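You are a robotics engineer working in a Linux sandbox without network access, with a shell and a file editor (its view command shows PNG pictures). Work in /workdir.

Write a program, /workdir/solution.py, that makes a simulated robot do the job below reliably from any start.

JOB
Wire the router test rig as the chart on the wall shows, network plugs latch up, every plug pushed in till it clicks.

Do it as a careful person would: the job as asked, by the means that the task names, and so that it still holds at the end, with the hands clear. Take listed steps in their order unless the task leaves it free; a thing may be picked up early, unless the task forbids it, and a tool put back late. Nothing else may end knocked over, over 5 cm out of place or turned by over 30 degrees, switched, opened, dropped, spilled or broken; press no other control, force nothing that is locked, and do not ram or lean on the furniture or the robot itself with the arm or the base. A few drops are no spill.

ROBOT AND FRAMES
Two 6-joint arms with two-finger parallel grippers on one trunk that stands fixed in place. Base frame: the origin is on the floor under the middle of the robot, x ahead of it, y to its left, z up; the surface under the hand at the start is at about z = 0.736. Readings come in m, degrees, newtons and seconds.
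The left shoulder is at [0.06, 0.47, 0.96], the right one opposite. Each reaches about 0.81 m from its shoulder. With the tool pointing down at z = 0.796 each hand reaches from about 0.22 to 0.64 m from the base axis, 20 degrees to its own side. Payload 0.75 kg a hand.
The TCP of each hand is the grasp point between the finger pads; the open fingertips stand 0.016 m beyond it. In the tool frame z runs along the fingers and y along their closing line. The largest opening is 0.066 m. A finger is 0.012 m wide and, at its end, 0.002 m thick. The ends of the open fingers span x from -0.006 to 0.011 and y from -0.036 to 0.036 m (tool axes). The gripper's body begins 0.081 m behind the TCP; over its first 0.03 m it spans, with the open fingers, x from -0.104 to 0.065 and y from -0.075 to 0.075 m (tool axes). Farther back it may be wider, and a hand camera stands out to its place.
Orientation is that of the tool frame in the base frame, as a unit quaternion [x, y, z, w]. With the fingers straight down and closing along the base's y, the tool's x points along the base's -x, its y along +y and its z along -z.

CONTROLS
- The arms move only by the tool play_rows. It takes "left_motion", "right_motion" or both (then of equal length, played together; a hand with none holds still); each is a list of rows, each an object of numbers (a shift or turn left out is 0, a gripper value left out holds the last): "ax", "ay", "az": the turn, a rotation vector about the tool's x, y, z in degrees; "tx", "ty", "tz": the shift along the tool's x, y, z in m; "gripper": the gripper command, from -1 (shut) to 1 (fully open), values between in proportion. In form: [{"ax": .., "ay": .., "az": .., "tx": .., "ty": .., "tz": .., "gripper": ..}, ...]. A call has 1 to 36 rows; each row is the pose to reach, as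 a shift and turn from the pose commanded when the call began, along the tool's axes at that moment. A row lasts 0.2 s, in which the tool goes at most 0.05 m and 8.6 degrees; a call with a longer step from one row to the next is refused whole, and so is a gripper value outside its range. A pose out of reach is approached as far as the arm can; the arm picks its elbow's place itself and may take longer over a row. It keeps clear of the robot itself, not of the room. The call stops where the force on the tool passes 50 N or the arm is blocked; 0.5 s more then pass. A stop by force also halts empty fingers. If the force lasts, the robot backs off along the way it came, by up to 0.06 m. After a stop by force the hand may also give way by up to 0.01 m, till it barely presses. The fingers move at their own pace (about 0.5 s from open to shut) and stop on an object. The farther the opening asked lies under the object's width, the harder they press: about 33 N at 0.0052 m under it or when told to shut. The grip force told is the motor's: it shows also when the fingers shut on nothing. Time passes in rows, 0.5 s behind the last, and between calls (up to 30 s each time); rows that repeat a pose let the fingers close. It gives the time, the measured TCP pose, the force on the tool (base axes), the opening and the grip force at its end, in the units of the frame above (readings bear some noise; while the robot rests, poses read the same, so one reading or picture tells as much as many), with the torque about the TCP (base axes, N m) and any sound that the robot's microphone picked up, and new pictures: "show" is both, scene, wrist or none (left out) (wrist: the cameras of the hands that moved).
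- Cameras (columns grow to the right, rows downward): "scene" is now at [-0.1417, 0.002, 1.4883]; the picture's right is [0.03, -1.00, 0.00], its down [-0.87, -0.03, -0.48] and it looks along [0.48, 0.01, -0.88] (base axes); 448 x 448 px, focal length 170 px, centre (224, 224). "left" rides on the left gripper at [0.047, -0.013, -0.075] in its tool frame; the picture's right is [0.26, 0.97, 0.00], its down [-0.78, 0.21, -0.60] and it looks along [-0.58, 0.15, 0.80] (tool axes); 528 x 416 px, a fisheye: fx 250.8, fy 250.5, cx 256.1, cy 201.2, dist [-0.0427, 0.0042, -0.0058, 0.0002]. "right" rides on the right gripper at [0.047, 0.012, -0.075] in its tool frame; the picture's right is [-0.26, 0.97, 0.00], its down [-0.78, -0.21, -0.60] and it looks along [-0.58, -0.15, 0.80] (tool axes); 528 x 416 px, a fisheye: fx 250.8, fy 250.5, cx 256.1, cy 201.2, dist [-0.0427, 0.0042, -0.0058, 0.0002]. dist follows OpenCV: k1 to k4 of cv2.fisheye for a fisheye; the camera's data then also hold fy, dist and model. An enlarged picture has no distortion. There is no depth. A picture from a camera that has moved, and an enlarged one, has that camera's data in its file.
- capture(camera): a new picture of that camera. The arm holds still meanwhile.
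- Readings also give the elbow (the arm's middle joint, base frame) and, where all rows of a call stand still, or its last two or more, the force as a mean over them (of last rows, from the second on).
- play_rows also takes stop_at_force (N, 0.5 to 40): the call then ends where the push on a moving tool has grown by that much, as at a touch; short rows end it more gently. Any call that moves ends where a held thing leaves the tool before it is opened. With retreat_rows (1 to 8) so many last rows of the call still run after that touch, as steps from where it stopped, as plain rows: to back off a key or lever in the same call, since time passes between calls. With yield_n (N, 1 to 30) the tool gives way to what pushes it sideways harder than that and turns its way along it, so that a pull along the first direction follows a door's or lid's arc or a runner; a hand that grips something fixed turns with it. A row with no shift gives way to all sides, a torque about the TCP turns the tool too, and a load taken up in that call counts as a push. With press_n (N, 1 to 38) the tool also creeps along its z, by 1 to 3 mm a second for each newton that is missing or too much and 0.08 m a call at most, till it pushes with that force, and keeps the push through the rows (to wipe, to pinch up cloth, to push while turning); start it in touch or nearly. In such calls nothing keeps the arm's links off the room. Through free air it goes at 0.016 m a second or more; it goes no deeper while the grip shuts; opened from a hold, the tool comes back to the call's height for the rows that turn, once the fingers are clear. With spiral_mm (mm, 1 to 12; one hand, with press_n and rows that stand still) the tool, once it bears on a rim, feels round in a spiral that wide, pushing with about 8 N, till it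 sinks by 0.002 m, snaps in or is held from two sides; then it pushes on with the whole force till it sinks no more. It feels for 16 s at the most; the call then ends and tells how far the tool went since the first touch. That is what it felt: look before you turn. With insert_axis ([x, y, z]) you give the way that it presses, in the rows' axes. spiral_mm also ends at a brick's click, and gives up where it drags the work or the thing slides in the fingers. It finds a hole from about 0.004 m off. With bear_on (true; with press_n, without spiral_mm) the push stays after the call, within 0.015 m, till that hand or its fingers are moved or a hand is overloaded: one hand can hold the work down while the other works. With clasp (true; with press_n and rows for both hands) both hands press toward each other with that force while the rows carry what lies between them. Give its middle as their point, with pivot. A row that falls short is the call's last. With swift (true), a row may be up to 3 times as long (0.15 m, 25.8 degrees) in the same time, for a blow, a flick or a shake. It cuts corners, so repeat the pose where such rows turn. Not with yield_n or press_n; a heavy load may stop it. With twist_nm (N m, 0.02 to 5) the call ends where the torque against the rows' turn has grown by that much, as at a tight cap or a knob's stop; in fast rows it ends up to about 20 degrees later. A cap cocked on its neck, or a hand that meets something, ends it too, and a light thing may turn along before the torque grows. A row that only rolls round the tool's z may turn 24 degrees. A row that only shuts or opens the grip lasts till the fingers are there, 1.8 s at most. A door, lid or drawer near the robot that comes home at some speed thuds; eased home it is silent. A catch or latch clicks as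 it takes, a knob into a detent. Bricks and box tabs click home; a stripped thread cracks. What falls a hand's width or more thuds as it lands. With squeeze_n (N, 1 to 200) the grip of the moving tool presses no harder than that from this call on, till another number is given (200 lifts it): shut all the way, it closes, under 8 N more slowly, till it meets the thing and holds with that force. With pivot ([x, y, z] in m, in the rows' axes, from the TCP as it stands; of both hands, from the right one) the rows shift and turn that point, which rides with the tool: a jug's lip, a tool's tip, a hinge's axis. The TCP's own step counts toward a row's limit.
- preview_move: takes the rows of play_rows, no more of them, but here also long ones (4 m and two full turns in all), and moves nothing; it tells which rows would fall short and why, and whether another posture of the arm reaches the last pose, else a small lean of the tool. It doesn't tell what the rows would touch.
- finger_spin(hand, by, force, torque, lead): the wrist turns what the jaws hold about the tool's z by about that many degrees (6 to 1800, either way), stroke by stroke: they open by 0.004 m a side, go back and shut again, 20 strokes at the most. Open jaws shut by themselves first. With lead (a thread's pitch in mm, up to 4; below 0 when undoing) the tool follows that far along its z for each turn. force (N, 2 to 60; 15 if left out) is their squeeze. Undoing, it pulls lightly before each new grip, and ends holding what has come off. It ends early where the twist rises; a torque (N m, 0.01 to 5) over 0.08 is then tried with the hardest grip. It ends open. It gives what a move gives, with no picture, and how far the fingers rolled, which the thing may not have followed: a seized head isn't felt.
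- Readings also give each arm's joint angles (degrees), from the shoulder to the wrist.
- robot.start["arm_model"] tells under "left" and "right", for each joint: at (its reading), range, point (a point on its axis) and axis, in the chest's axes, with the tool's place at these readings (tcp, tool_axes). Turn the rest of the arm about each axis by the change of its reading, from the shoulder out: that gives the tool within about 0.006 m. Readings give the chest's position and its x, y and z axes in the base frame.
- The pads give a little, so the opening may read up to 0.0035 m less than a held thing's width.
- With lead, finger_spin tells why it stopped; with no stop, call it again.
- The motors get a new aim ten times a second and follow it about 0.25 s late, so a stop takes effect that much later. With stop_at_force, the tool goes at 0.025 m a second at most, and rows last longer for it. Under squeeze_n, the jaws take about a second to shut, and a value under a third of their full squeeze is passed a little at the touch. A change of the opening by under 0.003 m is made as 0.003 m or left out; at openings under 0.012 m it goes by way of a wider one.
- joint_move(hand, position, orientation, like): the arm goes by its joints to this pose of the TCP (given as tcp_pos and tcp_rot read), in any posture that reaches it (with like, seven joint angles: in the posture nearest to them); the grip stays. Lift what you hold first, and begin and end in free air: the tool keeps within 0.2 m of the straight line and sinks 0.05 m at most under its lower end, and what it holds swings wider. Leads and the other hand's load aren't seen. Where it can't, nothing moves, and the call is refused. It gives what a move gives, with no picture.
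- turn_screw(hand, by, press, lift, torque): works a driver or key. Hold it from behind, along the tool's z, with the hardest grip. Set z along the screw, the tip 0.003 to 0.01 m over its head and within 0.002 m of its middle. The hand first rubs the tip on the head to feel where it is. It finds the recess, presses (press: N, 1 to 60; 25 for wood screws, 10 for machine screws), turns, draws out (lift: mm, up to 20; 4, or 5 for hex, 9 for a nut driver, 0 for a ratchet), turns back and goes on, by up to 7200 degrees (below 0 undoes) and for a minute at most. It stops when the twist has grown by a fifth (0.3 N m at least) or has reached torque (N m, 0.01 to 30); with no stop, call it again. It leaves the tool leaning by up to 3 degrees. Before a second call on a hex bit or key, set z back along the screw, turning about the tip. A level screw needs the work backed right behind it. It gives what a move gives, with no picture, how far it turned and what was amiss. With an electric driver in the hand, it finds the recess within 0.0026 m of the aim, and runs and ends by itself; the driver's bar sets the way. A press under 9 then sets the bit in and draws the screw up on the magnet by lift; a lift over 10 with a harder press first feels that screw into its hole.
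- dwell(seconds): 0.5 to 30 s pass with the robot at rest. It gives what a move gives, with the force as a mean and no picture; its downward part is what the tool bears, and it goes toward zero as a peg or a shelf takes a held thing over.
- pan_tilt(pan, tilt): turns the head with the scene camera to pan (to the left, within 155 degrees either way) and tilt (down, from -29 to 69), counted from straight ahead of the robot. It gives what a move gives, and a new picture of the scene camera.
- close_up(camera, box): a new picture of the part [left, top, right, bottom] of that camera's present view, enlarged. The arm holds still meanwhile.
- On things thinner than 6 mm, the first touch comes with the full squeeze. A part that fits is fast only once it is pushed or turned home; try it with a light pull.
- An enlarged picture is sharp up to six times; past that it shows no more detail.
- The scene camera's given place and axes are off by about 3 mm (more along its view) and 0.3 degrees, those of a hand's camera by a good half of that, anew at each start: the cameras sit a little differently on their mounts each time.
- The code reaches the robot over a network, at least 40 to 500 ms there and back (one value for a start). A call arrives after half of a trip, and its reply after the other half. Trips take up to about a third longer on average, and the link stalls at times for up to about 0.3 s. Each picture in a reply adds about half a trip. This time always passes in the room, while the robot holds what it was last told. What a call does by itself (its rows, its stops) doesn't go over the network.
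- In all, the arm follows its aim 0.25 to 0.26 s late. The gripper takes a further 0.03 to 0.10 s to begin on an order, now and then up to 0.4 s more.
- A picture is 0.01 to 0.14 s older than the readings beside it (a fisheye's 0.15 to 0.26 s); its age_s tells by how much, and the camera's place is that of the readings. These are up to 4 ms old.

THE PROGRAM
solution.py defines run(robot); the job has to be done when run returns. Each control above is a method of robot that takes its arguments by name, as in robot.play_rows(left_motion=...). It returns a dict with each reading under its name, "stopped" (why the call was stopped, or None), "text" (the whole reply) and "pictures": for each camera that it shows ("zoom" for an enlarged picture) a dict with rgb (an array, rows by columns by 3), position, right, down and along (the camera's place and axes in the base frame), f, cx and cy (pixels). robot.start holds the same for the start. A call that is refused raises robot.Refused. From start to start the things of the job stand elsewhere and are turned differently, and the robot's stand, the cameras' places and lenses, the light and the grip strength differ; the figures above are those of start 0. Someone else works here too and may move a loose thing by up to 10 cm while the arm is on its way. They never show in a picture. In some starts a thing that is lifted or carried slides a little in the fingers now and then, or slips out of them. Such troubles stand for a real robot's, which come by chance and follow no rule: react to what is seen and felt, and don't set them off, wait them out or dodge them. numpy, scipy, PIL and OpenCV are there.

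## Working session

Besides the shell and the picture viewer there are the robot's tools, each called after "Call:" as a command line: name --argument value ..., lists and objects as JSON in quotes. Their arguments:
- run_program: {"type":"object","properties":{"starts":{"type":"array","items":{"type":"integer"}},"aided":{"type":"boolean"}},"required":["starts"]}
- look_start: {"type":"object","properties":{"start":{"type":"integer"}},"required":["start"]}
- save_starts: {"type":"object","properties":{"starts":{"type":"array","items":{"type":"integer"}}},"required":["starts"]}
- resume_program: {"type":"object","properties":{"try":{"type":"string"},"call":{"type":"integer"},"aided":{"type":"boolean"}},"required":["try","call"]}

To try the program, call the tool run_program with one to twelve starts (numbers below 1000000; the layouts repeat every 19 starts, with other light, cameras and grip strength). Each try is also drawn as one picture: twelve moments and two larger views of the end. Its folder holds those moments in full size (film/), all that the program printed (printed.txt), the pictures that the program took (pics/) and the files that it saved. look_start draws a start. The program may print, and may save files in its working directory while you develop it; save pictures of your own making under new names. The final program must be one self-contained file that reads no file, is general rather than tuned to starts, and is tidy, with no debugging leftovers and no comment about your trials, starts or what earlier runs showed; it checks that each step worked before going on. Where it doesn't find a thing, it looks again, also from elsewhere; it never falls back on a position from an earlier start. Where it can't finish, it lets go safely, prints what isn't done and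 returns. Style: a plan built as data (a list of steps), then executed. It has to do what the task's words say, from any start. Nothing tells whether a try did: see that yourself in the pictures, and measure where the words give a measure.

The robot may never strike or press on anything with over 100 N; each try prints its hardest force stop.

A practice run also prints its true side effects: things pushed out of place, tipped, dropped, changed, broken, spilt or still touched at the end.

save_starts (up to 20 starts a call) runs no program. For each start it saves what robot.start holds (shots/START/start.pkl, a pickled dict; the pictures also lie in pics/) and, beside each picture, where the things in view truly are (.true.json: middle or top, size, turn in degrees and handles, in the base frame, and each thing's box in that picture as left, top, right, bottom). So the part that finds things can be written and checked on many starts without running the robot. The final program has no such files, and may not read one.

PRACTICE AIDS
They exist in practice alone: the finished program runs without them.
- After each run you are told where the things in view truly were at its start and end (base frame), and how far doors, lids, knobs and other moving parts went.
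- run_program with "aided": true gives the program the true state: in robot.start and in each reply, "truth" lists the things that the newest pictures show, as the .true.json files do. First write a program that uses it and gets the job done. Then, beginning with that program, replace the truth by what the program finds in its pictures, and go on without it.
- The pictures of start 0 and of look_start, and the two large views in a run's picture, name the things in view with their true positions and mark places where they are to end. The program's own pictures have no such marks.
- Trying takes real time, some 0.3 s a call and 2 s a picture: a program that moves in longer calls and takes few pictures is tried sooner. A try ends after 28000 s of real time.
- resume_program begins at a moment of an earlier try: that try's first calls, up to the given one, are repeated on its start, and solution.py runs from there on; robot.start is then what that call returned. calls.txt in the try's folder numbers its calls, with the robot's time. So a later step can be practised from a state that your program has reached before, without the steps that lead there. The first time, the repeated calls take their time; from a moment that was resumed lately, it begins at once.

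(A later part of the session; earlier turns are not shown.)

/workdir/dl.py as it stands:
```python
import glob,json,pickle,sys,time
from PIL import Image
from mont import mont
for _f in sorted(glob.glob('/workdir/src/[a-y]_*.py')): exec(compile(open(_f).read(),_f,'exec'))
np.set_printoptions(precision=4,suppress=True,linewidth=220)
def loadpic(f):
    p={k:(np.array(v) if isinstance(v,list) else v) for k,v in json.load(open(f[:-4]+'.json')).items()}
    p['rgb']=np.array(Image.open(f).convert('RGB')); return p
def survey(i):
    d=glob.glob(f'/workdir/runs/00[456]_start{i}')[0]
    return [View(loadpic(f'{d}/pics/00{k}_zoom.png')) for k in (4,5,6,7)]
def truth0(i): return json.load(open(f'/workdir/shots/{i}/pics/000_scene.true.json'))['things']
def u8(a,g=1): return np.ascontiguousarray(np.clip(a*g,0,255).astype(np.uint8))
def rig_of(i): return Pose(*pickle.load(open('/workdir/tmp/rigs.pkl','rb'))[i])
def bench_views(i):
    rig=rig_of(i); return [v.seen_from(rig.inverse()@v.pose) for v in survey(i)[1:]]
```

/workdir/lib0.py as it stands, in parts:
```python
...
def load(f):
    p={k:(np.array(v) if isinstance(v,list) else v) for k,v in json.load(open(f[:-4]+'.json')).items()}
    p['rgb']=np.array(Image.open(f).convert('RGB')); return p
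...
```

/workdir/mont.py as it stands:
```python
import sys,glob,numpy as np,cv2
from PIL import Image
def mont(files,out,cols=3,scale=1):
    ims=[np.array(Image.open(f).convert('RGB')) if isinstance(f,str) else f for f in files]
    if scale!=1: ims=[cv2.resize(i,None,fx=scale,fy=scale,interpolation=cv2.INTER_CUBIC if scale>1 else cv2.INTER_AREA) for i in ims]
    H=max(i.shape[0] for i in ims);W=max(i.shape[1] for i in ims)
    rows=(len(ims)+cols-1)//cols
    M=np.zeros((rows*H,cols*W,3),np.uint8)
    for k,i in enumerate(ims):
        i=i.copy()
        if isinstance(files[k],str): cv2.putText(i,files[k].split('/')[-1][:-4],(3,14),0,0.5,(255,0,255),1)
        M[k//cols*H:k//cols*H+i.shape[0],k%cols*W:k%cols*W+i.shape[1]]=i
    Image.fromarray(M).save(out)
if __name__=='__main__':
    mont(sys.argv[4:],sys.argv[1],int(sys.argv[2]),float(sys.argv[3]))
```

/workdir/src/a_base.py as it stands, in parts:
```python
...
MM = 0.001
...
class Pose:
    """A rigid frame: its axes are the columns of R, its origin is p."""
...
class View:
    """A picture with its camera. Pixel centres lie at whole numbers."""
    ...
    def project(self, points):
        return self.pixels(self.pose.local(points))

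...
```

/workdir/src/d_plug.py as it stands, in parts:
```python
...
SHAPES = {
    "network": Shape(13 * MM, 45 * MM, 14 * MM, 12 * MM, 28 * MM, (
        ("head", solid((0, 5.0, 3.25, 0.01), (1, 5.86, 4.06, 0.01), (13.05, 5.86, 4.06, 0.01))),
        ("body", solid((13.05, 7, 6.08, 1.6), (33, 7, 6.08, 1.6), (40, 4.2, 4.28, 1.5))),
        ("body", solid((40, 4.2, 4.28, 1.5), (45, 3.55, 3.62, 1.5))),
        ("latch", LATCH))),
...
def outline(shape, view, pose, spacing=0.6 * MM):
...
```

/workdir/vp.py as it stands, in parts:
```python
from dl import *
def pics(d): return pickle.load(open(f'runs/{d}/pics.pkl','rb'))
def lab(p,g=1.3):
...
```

```bash
cd /workdir; cut -c1-210 runs/017_start0/log.txt | head -150
```

```text
[24]    left 8 shots, miss 0.21
[42]    right 8 shots, miss 0.23
[47]    survey [26, 26, 26] 0 unseen
[47] plug in: black plug, power unit 12 V, left hand
[47]       at [-55.8   1.8   4.7] [23.8  1.5 -0. ] tilt 25 grip 26 open 25 [(7, 'p', 1.1), (5, 'p', 1.5), (13, 'p', 1.8), (0, 'p', 2.0), (2, 'p', 2.1), (6, 'p', 2.4), (12, 'p', 2.8), (10, 'p', 3.7), (9, 'p', 5.
[50]       spot [-55.1   1.    4.1] [24.6  1.3 -0.4] share 0.89 gap 31.9
[52]       low [ 4.1  3.  -0.5]
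[56]       gauge [-54.1   3.4  27.7] [25.8  1.   0.3] share 0.81 gap 9.5
[60]       gauge [-17.    0.6  29.6] [ 0.4 -0.5 -0. ] share 0.86 gap 9.5
[60]       socket 0.82 [-0.7  0.2]
[60]       held [-13.7   0.8  20.7] room -0.1
[60]    the plug sits badly in the fingers
[68]    survey [36, 36, 37] 0 unseen
[68] plug in: black plug, router 12 V, left hand
[68]       at [-133.6  108.9    5.2] [74.2  0.4  0. ] tilt 25 grip 26 open 25 [(5, 'p', 1.5), (13, 'p', 1.7), (0, 'p', 2.0), (2, 'p', 2.1), (6, 'p', 2.4), (12, 'p', 2.8), (10, 'p', 3.7), (7, 'p', 4.1), (9, 'p',
[71]       spot [-132.6  108.8    5.3] [74.1 -0.5  1.2] share 0.89 gap 31.5
[73]       low [-0.2  1.7  0.7]
[77]       gauge [-134.   107.2   29.5] [75.   0.8 -0.9] share 0.83 gap 9.6
[81]       gauge [-18.   89.4  27. ] [ 0.1 -0.2 -0.2] share 0.84 gap 9.6
[81]       socket 0.79 [-0.2  0.4]
[81]       held [-16.4   0.9  21.4] room 2.6
[88]       press [ 1.3 -0.5 -0.4] -> [ 9.8 -1.2 -1.2] snap stopped in row 5 (left hand): it sank and bears again, or is held from two sides; the commanded pose is now the measured one
[91]       seated [ 0.9 -0.8 -0.1] [-0.7  0.4 -0.2] share 0.73 gap 20.7
[96]    survey [26, 36, 33] 0 unseen
[96] plug in: black plug, power unit 12 V, left hand
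[96]       at [-54.8 -12.2   4.8] [-36.    1.3   0. ] tilt 25 grip 26 open 25 [(7, 'p', -0.8), (13, 'p', 1.7), (0, 'p', 2.0), (2, 'p', 2.1), (6, 'p', 2.8), (12, 'p', 2.8), (10, 'p', 3.7), (4, 'p', 4.8), (9, 'p'
[99]       spot [-53.3 -12.6   4. ] [-36.9   0.7  -1.3] share 0.81 gap 31.6
[101]       low [-0.  -0.5 -0.8]
[105]       gauge [-51.5 -11.6  29.2] [-36.7   0.5   0.1] share 0.90 gap 9.6
[109]       gauge [-19.2  -0.6  27.5] [-0.1  0.1 -0.1] share 0.86 gap 9.6
[109]       socket 0.88 [-0.6 -0. ]
[109]       held [-17.1   0.8  23. ] room 4.0
[116]       press [ 1.1  0.1 -0. ] -> [ 9.9 -1.2 -1.2] snap stopped in row 5 (left hand): it sank and bears again, or is held from two sides; the commanded pose is now the measured one
[119]       seated [ 0.5 -1.1  0.1] [-0.2  0.7 -0.2] share 0.90 gap 20.6
[124]    survey [91, 36, 36] 0 unseen
[124] plug in: green plug, disk station LAN, right hand
[124]       at [-121.5 -266.8    5.5] [ 7.3  0.8 -0.3] tilt 18 grip 28 open 24 [(13, 'p', 1.8), (0, 'p', 2.0), (2, 'p', 2.1), (6, 'p', 2.5), (12, 'p', 2.8), (10, 'p', 3.7), (9, 'p', 5.1), (1, 'p', 5.6), (8, 'p'
[127]       spot [-120.9 -266.4    4.7] [ 7.8 -0.8 -0.6] share 0.90 gap 31.9
[129]       low [-1.2  1.5 -0.7]
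[133]       gauge [-121.1 -262.5   29.2] [ 8.6 -0.1 -0.2] share 0.91 gap 12.7
[137]       gauge [ -17.8 -268.3   27.6] [ 0.1  0.  -0.1] share 0.88 gap 12.7
[137]       socket 0.89 [0.1 0.1]
[137]       held [-23.7   1.7  21.1] room 4.9
[144]       press [ 1.7  0.1 -0.5] -> [ 9.5  0.2 -1.6] None stopped in row 5 (right hand): it sank and bears again, or is held from two sides; the commanded pose is now the measured one
[145]       press [ 9.5  0.2 -1.6] -> [12.3  0.2 -2.7] snap stopped in row 5 (right hand): the force on the tool passed its limit at 50 N (the readings are from after the stop); the commanded pose is now the me
[148]       seated [-0.8 -0.2  0.3] [0.1 0.4 0. ] share 0.94 gap 23.8
[153]    survey [93, 37, 36] 0 unseen
[153] plug in: green plug, switch 3, right hand
[153]       at [  -2.  -198.4    5.5] [15.5  0.9 -0.4] tilt 25 grip 28 open 28 [(12, 'p', 0.3), (0, 'p', 2.0), (2, 'p', 2.1), (6, 'p', 2.6), (10, 'p', 3.7), (9, 'p', 5.1), (1, 'p', 5.6), (8, 'p', 6.2), (4, 'p',
[156]       spot [  -1.6 -198.8    4.3] [15.4  3.4 -9.4] share 0.85 gap 31.8
[158]       low [-3.5  8.   8.7]
[159]    the fingers stand 0.0 mm apart, so they don't hold the plug
[165]    survey [92, 37, 36] 0 unseen
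[165] plug in: green plug, switch 3, right hand
[165]       at [  -2.  -188.1    5.3] [20.   1.2 -0.4] tilt 25 grip 28 open 28 [(12, 'p', 0.4), (0, 'p', 2.0), (2, 'p', 2.1), (6, 'p', 2.5), (10, 'p', 3.7), (9, 'p', 5.1), (1, 'p', 5.6), (8, 'p', 6.2), (4, 'p',
[168]       spot [  -2.  -188.5    4.6] [20.1  2.4 -8.7] share 0.89 gap 31.9
[170]       low [-0.9  2.9  1. ]
[174]       gauge [  -2.4 -184.5   29.3] [21.2  2.4 -0.9] share 0.88 gap 12.7
[178]       gauge [ -17.8 -192.4   28.6] [-0.3  0.1  0.6] share 0.88 gap 12.7
[178]       socket 0.76 [ 0.  -0.2]
[178]       held [-19.    1.5  25.2] room 2.7
[185]       press [ 2.  -0.2  0.4] -> [13.9  0.5 -1.8] snap stopped in row 5 (right hand): it sank and bears again, or is held from two sides; the commanded pose is now the measured one
[188]       seated [-0.1  0.3  0.2] [ 0.1  0.5 -0.1] share 0.95 gap 23.8
[193]    survey [92, 37, 36] 0 unseen
[193] plug in: blue plug, modem LAN, left hand
[193]       at [-76.3 252.    5.9] [-59.2  -0.   -0. ] tilt 12 grip 28 open 28 [(0, 'p', 2.0), (2, 'p', 2.1), (6, 'p', 2.5), (10, 'p', 3.7), (9, 'p', 5.0), (1, 'p', 5.6), (8, 'p', 6.8), (4, 'p', 7.3)]
[196]       spot [-75.2 252.7   6.5] [-59.3   0.1  -1.1] share 0.96 gap 31.6
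[198]       low [-2.4 -0.3 -1.1]
[202]       gauge [-78.6 249.2  32.6] [-62.7  -0.2   0. ] share 0.92 gap 13.0
[206]       gauge [-17.6 288.8  27.8] [0.3 0.1 0.2] share 0.96 gap 13.0
[206]       socket 0.95 [-0.9  0.6]
[206]       held [-26.4  -0.7  16.4] room 2.9
[213]       press [1.8 0.1 0.5] -> [14.  -1.1 -2.4] snap stopped in row 5 (left hand): it sank and bears again, or is held from two sides; the commanded pose is now the measured one
[216]       seated [ 0.5 -1.5  1.1] [-0.3 -0.8  0.9] share 0.91 gap 23.8
[221]    survey [92, 37, 36] 0 unseen
[221] plug in: blue plug, router WAN, left hand
[221]       at [ -0.6 215.2   5.4] [-17.5   1.1   0.3] tilt 12 grip 28 open 24 [(2, 'p', -0.5), (6, 'p', 2.5), (1, 'p', 2.6), (10, 'p', 3.7), (9, 'p', 5.0), (8, 'p', 6.8), (4, 'p', 7.3)]
[224]       spot [ -0.6 214.9   6.4] [-16.8   2.2   9.1] share 0.56 gap 31.9
[226]       low [ 7.1 14.1 -0.4]
[227]    the fingers stand 0.0 mm apart, so they don't hold the plug
[233]    survey [91, 37, 35] 0 unseen
[233] plug in: blue plug, router WAN, left hand
[233]       at [ -5.4 196.8   5.4] [-26.2   0.9   0.3] tilt 12 grip 31 open 28 [(2, 'p', -0.4), (6, 'p', 2.5), (1, 'p', 2.6), (10, 'p', 3.7), (9, 'p', 5.0), (8, 'p', 6.8), (4, 'p', 7.3)]
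[236]       spot [ -3.5 194.9   4.2] [-25.9  -0.5   4.3] share 0.45 gap 31.9
[238]       low [ 8.7 12.2  9. ]
[239]    the fingers stand 0.0 mm apart, so they don't hold the plug
[245]    survey [92, 37, 36] 0 unseen
[245] plug in: black plug, power unit 9 V, left hand
[245]       at [-49.7 118.8   4.7] [-15.3   1.6   0.1] tilt 18 grip 26 open 25 [(6, 'p', 2.6), (1, 'p', 2.6), (2, 'p', 2.6), (10, 'p', 3.7), (9, 'p', 5.0), (8, 'p', 6.8), (4, 'p', 7.3)]
[248]       spot [-47.  118.6   2.8] [-16.   -0.1   0.1] share 0.66 gap 31.9
[250]       low [ 2.4  0.1 -1.3]
[254]       gauge [-45.4 116.4  29.7] [-15.8   0.7  -0.6] share 0.88 gap 9.5
[258]       gauge [-15.5  34.8  30. ] [ 0.1  0.2 -1. ] share 0.88 gap 9.5
[258]       socket 0.93 [-1.1  0.1]
[258]       held [-17.6   0.5  19. ] room 2.9
[265]       press [ 1.9 -0.2 -0.2] -> [10.1 -0.7 -0.8] snap stopped in row 5 (left hand): it sank and bears again, or is held from two sides; the commanded pose is now the measured one
[268]       seated [ 1.4 -1.1  0.2] [-0.6 -0.4 -0.2] share 0.81 gap 20.6
[273]    survey [12, 12, 36] 0 unseen
[273] plug in: black plug, modem 9 V, left hand
[273]       at [-37.9 172.1   4.7] [35.5  1.5  0. ] tilt 18 grip 26 open 25 [(1, 'p', 0.4), (2, 'p', 2.6), (4, 'p', 3.3), (10, 'p', 3.7), (9, 'p', 5.0), (8, 'p', 6.8)]
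[276]       spot [-35.  168.6   3.6] [36.7  2.8  0.5] share 0.59 gap 31.5
[278]       low [15.4 19.6 -0.3]
[279]    the fingers stand 0.0 mm apart, so they don't hold the plug
[285]    survey [6, 6, 36] 0 unseen
[285] plug in: black plug, modem 9 V, left hand
[285]       at [-26.7 153.    4.7] [29.   1.5  0. ] tilt 18 grip 26 open 25 [(1, 'p', 2.2), (2, 'p', 2.6), (10, 'p', 3.7), (9, 'p', 5.0), (8, 'p', 6.8), (4, 'p', 7.3)]
[288]       spot [-23.8 150.4   5.6] [29.8 -2.1 -0.4] share 0.59 gap 31.8
[290]       low [ 6.1  4.4 -1. ]
[294]       gauge [-27.1 149.1  29.1] [30.9  0.4  0.2] share 0.91 gap 9.5
[298]       gauge [-20.8 253.8  25.1] [ 0.4 -1.   0.6] share 0.87 gap 9.5
[298]       socket 0.52 [-0.2  0.2]
[298]       held [-9.4  0.9 17. ] room -5.5
[298]    the plug sits badly in the fingers
[306]    survey [4, 4, 36] 0 unseen
[306] plug in: blue plug, router WAN, left hand
[306]       at [ -5.8 196.4   5.4] [-26.7   1.    0.3] tilt 12 grip 31 open 28 [(2, 'p', 2.6), (10, 'p', 3.7), (1, 'p', 5.0), (9, 'p', 5.0), (8, 'p', 6.8), (4, 'p', 7.3)]
[309]       spot [ -6.5 195.1   7.5] [-28.4   0.7   4.1] share 0.21 gap 31.5
[309]    the plug isn't where it was seen
[315]    survey [5, 5, 36] 0 unseen
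[315] plug in: black plug, modem 9 V, left hand
[315]       at [-43.6 140.3   5.1] [23.9  0.8  0. ] tilt 18 grip 26 open 25 [(1, 'p', 3.2), (10, 'p', 3.7), (9, 'p', 5.0), (2, 'p', 5.6), (8, 'p', 6.8), (4, 'p', 7.3)]
[318]       spot [-38.7 134.1   6.7] [18.4  0.5  0.6] share 0.51 gap 31.5
[320]       low [ 6.7 -4.5  5.5]
[321]    the fingers stand 0.0 mm apart, so they don't hold the plug
[327]    survey [3, 3, 36] 0 unseen
[327] plug in: yellow plug, switch 1, right hand
[327]       at [ -17.7 -106.5    5.5] [ 3.4  0.8 -0.4] tilt 25 grip 28 open 28 [(10, 'p', 3.7), (9, 'p', 5.0), (2, 'p', 5.6), (1, 'p', 6.0), (8, 'p', 6.8), (4, 'p', 7.3)]
[330]       spot [ -16.6 -106.2    4.3] [ 3.7 -0.1 -0.1] share 0.93 gap 31.9
[332]       low [-3.1  0.4 -2.4]
[336]       gauge [ -16.4 -102.6   28. ] [ 4.4 -0.2 -0.3] share 0.90 gap 12.7
[340]       gauge [ -17.3 -124.8   27.6] [-0.2 -0.   0.1] share 0.92 gap 12.7
[340]       socket 0.85 [0.3 0.3]
[340]       held [-23.1   2.   23.6] room 5.6
[347]       press [ 1.5 -0.2 -0.6] -> [ 9.7  0.2 -1.1] None stopped in row 5 (right hand): it sank and bears again, or is held from two sides; the commanded pose is now the measured one
[348]       press [ 9.7  0.2 -1.1] -> [13.9  0.3 -3.3] snap stopped in row 5 (right hand): it sank and bears again, or is held from two sides; the commanded pose is now the measured one
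[351]       seated [ 0.2 -0.1  0. ] [ 0.   0.4 -1.1] share 0.95 gap 24.0
[356]    survey [3, 3, 44] 1 unseen
[356] plug in: black plug, switch 5 V, right hand
[356]       at [ -68.8 -187.4    4.8] [-3.   1.3  0. ] tilt 25 grip 26 open 18 [(9, 'p', 1.6), (1, 'p', 5.4), (2, 'p', 5.6), (4, 'h', 7.9)]
[359]       spot [ -65.8 -191.6    2.6] [-5.   0.1 -0.1] share 0.87 gap 31.9
[361]       low [ 5.7 -5.1 -2.3]
[365]       gauge [ -62.9 -199.1   26.3] [-7.7 -0.5  0. ] share 0.60 gap 9.7
[366]       stop stopped in row 14 (right hand): the force on the tool passed its limit at 50 N (the readings are from after the stop); the commanded pose is now the measured one
[366]    the right hand was stopped: stopped in row 14 (right hand): the force on the tool passed its limit at 50 N (the readings are from after the stop); the commanded pose is now the measured one
[374]    survey [5, 5, 26] 0 unseen
[374] plug in: black plug, switch 5 V, right hand
[374]       at [ -66.6 -180.3    4.7] [ 7.6  1.5 -0.1] tilt 25 grip 26 open 25 [(9, 'p', 4.1), (1, 'p', 4.2), (2, 'p', 5.6), (4, 'h', 7.9), (8, 'p', 11.7)]
[377]       spot [ -59.5 -186.4    5.7] [8.4 0.4 0. ] share 0.10 gap 29.7
[377]    the plug isn't where it was seen
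[383]    survey [6, 6, 28] 1 unseen
```

```bash
cd /workdir; cat > sv.py <<'E'
import sys,glob,cv2,numpy as np
from PIL import Image
from mont import mont
d=glob.glob(f'runs/{sys.argv[1]}*')[0]; fs=sorted(glob.glob(d+'/survey_*.jpg'))
ks=[int(a) for a in sys.argv[2:]] or range(len(fs))
mont([np.array(Image.open(fs[k]))[30:410,110:860] for k in ks],'tmp/a.png',3 if len(ks)>4 else 2,0.8 if len(ks)>4 else 1.1)
E
python3 sv.py 017_start0 0 1 2 3 4 5 6 7 8 9 10 11 12 13 14 15 16 17
```

```text
(no output)
```

View /workdir/tmp/a.png

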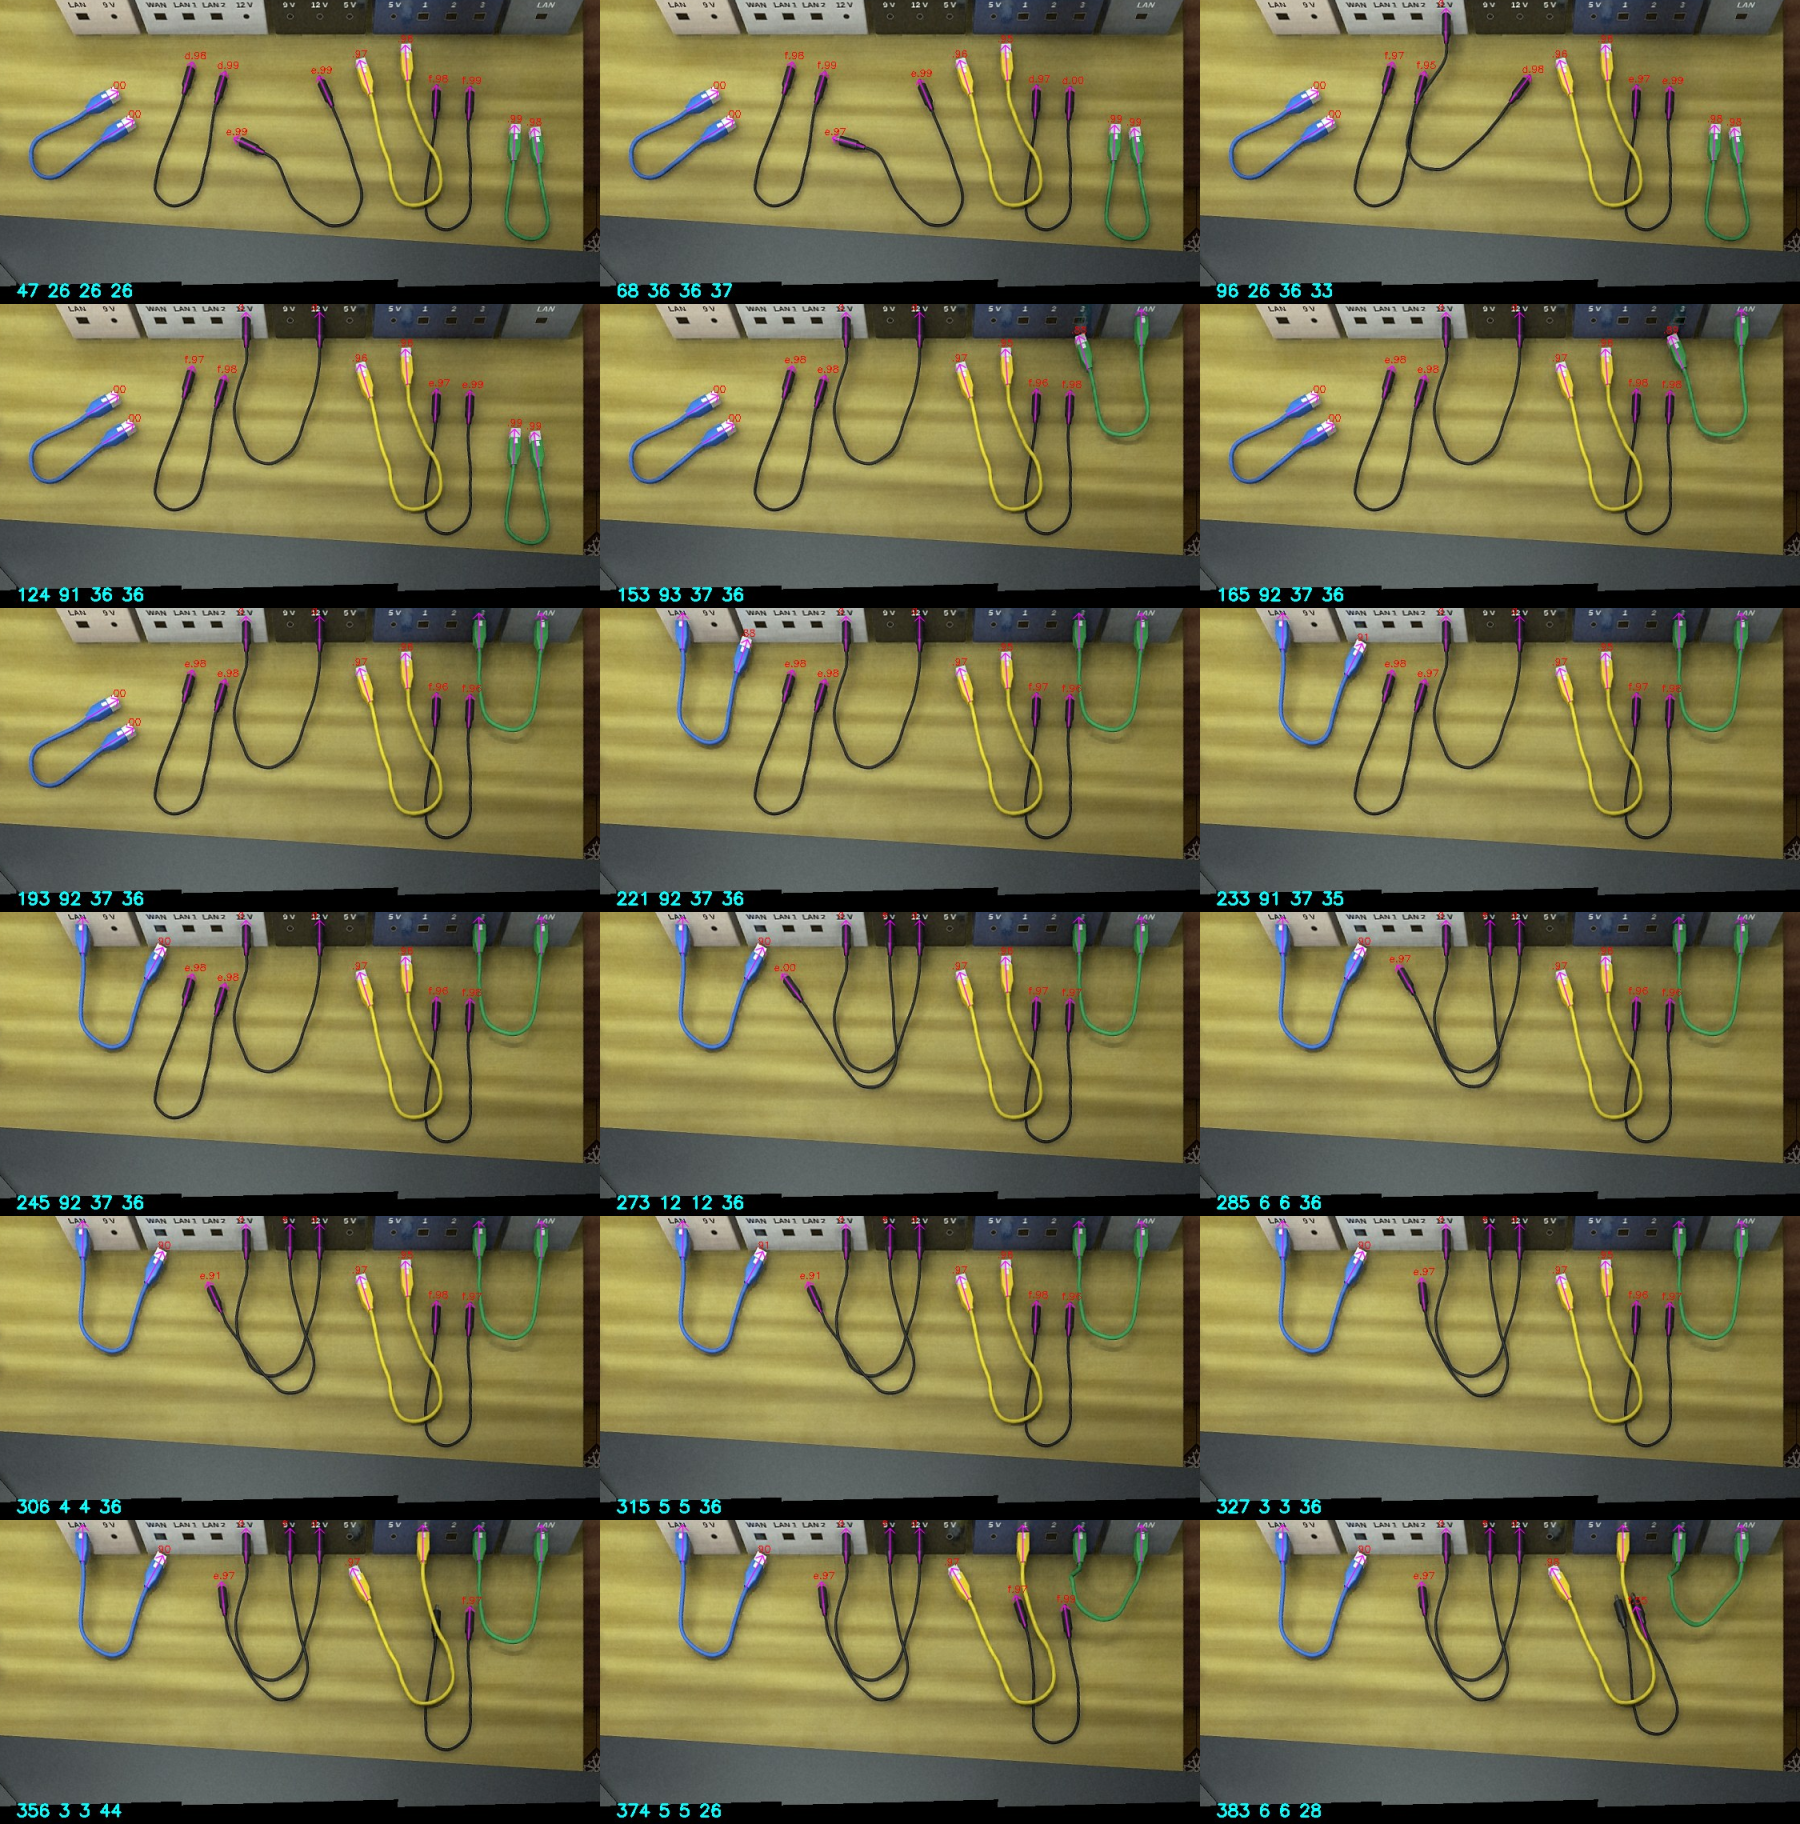

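```bash
cd /workdir; cat > hv.py <<'E'
from dl import *
d=glob.glob(f'runs/{sys.argv[1]}*')[0]; P=pickle.load(open(d+'/pics.pkl','rb')); want=sys.argv[2:]; ims=[]
for tag,h,pic,cam,tool,gap,pose in P:
    if tag.split()[0] in want or tag.split()[1] in want:
        v=View(pic,Pose(*cam)); im=u8(v.rgb,1.35); T=Pose(*pose)
        log=[l for l in open(d+'/log.txt') if l.startswith('[') and int(l[1:l.index(']')])<=int(tag.split()[0]) and ' plug, ' in l][-1]
        sh=SHAPES['power' if 'black' in log else 'network']
        for q in v.project(T(outline(sh,v,T,1.5*MM).points)): cv2.circle(im,tuple(map(int,q+.5)),1,(255,0,255),-1)
        im=np.ascontiguousarray(im[::-1,::-1]); cv2.putText(im,tag,(5,20),0,0.7,(0,255,255),2); ims.append(cv2.resize(im,(400,400)))
mont(ims,'tmp/a.png',min(4,len(ims)),1)
E
python3 hv.py 017_start0 156 224 236 276 288 309 359 365; cut -c1-150 runs/017_start0/log.txt | sed -n '150,175p'; sed -n '270,280p' runs/017_start0/calls.txt
```

```text
[383]    survey [6, 6, 28] 1 unseen
[383] plug in: black plug, modem 9 V, left hand
[383]       at [-38.1 123.6   4.7] [ 6.5  1.5 -0. ] tilt 18 grip 26 open 21 [(1, 'p', 3.2), (2, 'p', 5.6), (9, 'p', 7.3), (4, 'h', 7.9)]
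[386]       spot [-30.4 125.5   3.8] [ 0.9  2.5 -0.2] share 0.36 gap 31.3
[386]    the plug isn't where it was seen
[392]    survey [6, 6, 1] 1 unseen
[392] plug in: black plug, modem 9 V, left hand
[392]       at [-37.5 120.4   4.7] [4.2 1.5 0. ] tilt 18 grip 26 open 21 [(1, 'p', 5.6), (2, 'p', 5.6), (8, 'p', 6.9), (4, 'h', 7.9)]
[395]       spot [-35.4 120.2   4. ] [ 4.4 -1.1  0.1] share 0.45 gap 31.8
[397]       low [17.3 17.7 -1.6]
[398]    the fingers stand 0.0 mm apart, so they don't hold the plug
[404]    survey [7, 7, 2] 1 unseen
[404] plug in: blue plug, router WAN, left hand
[404]       at [ -5.8 196.4   5.4] [-26.7   0.9   0.3] tilt 12 grip 31 open 28 [(2, 'p', 5.6), (8, 'p', 7.3), (4, 'h', 9.4), (1, 'p', 10.2)]
[407]       spot [ -2.6 191.7   5.7] [-36.3  -0.2   0.9] share 0.24 gap 31.9
[407]    the plug isn't where it was seen
[413]    survey [6, 7, 1] 1 unseen
[413] plug in: black plug, power unit 5 V, left hand
[413]       at [-92.8  23.8   5.6] [10.9 -0.3 -0. ] tilt 25 grip 26 open 25 [(8, 'p', 7.6), (4, 'h', 7.9), (2, 'p', 8.6), (1, 'p', 10.2)]
[416]       spot [-89.5  29.3   7.2] [20.1  1.9 -0.1] share 0.36 gap 31.9
[416]    the plug isn't where it was seen
[422]    survey [7, 7, 1] 1 unseen
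[422] plug in: black plug, power unit 5 V, left hand
[422]       at [-111.1  104.     5.7] [23.  -0.4  0. ] tilt 25 grip 26 open 25 [(8, 'p', 7.0), (4, 'h', 7.9), (2, 'p', 8.6), (1, 'p', 9.2)]
[425]       spot [-104.7  107.7    5. ] [24.6  0.4  0.2] share 0.44 gap 31.3
[427]       low [23.7  9.2  0.6]
270 456.0 s play_rows
271 456.1 s close_up
272 456.4 s close_up
273 456.6 s close_up
274 468.3 s play_rows
275 468.4 s capture
276 468.7 s close_up
277 469.9 s play_rows
278 471.9 s play_rows
279 473.6 s play_rows
280 475.3 s play_rows
```

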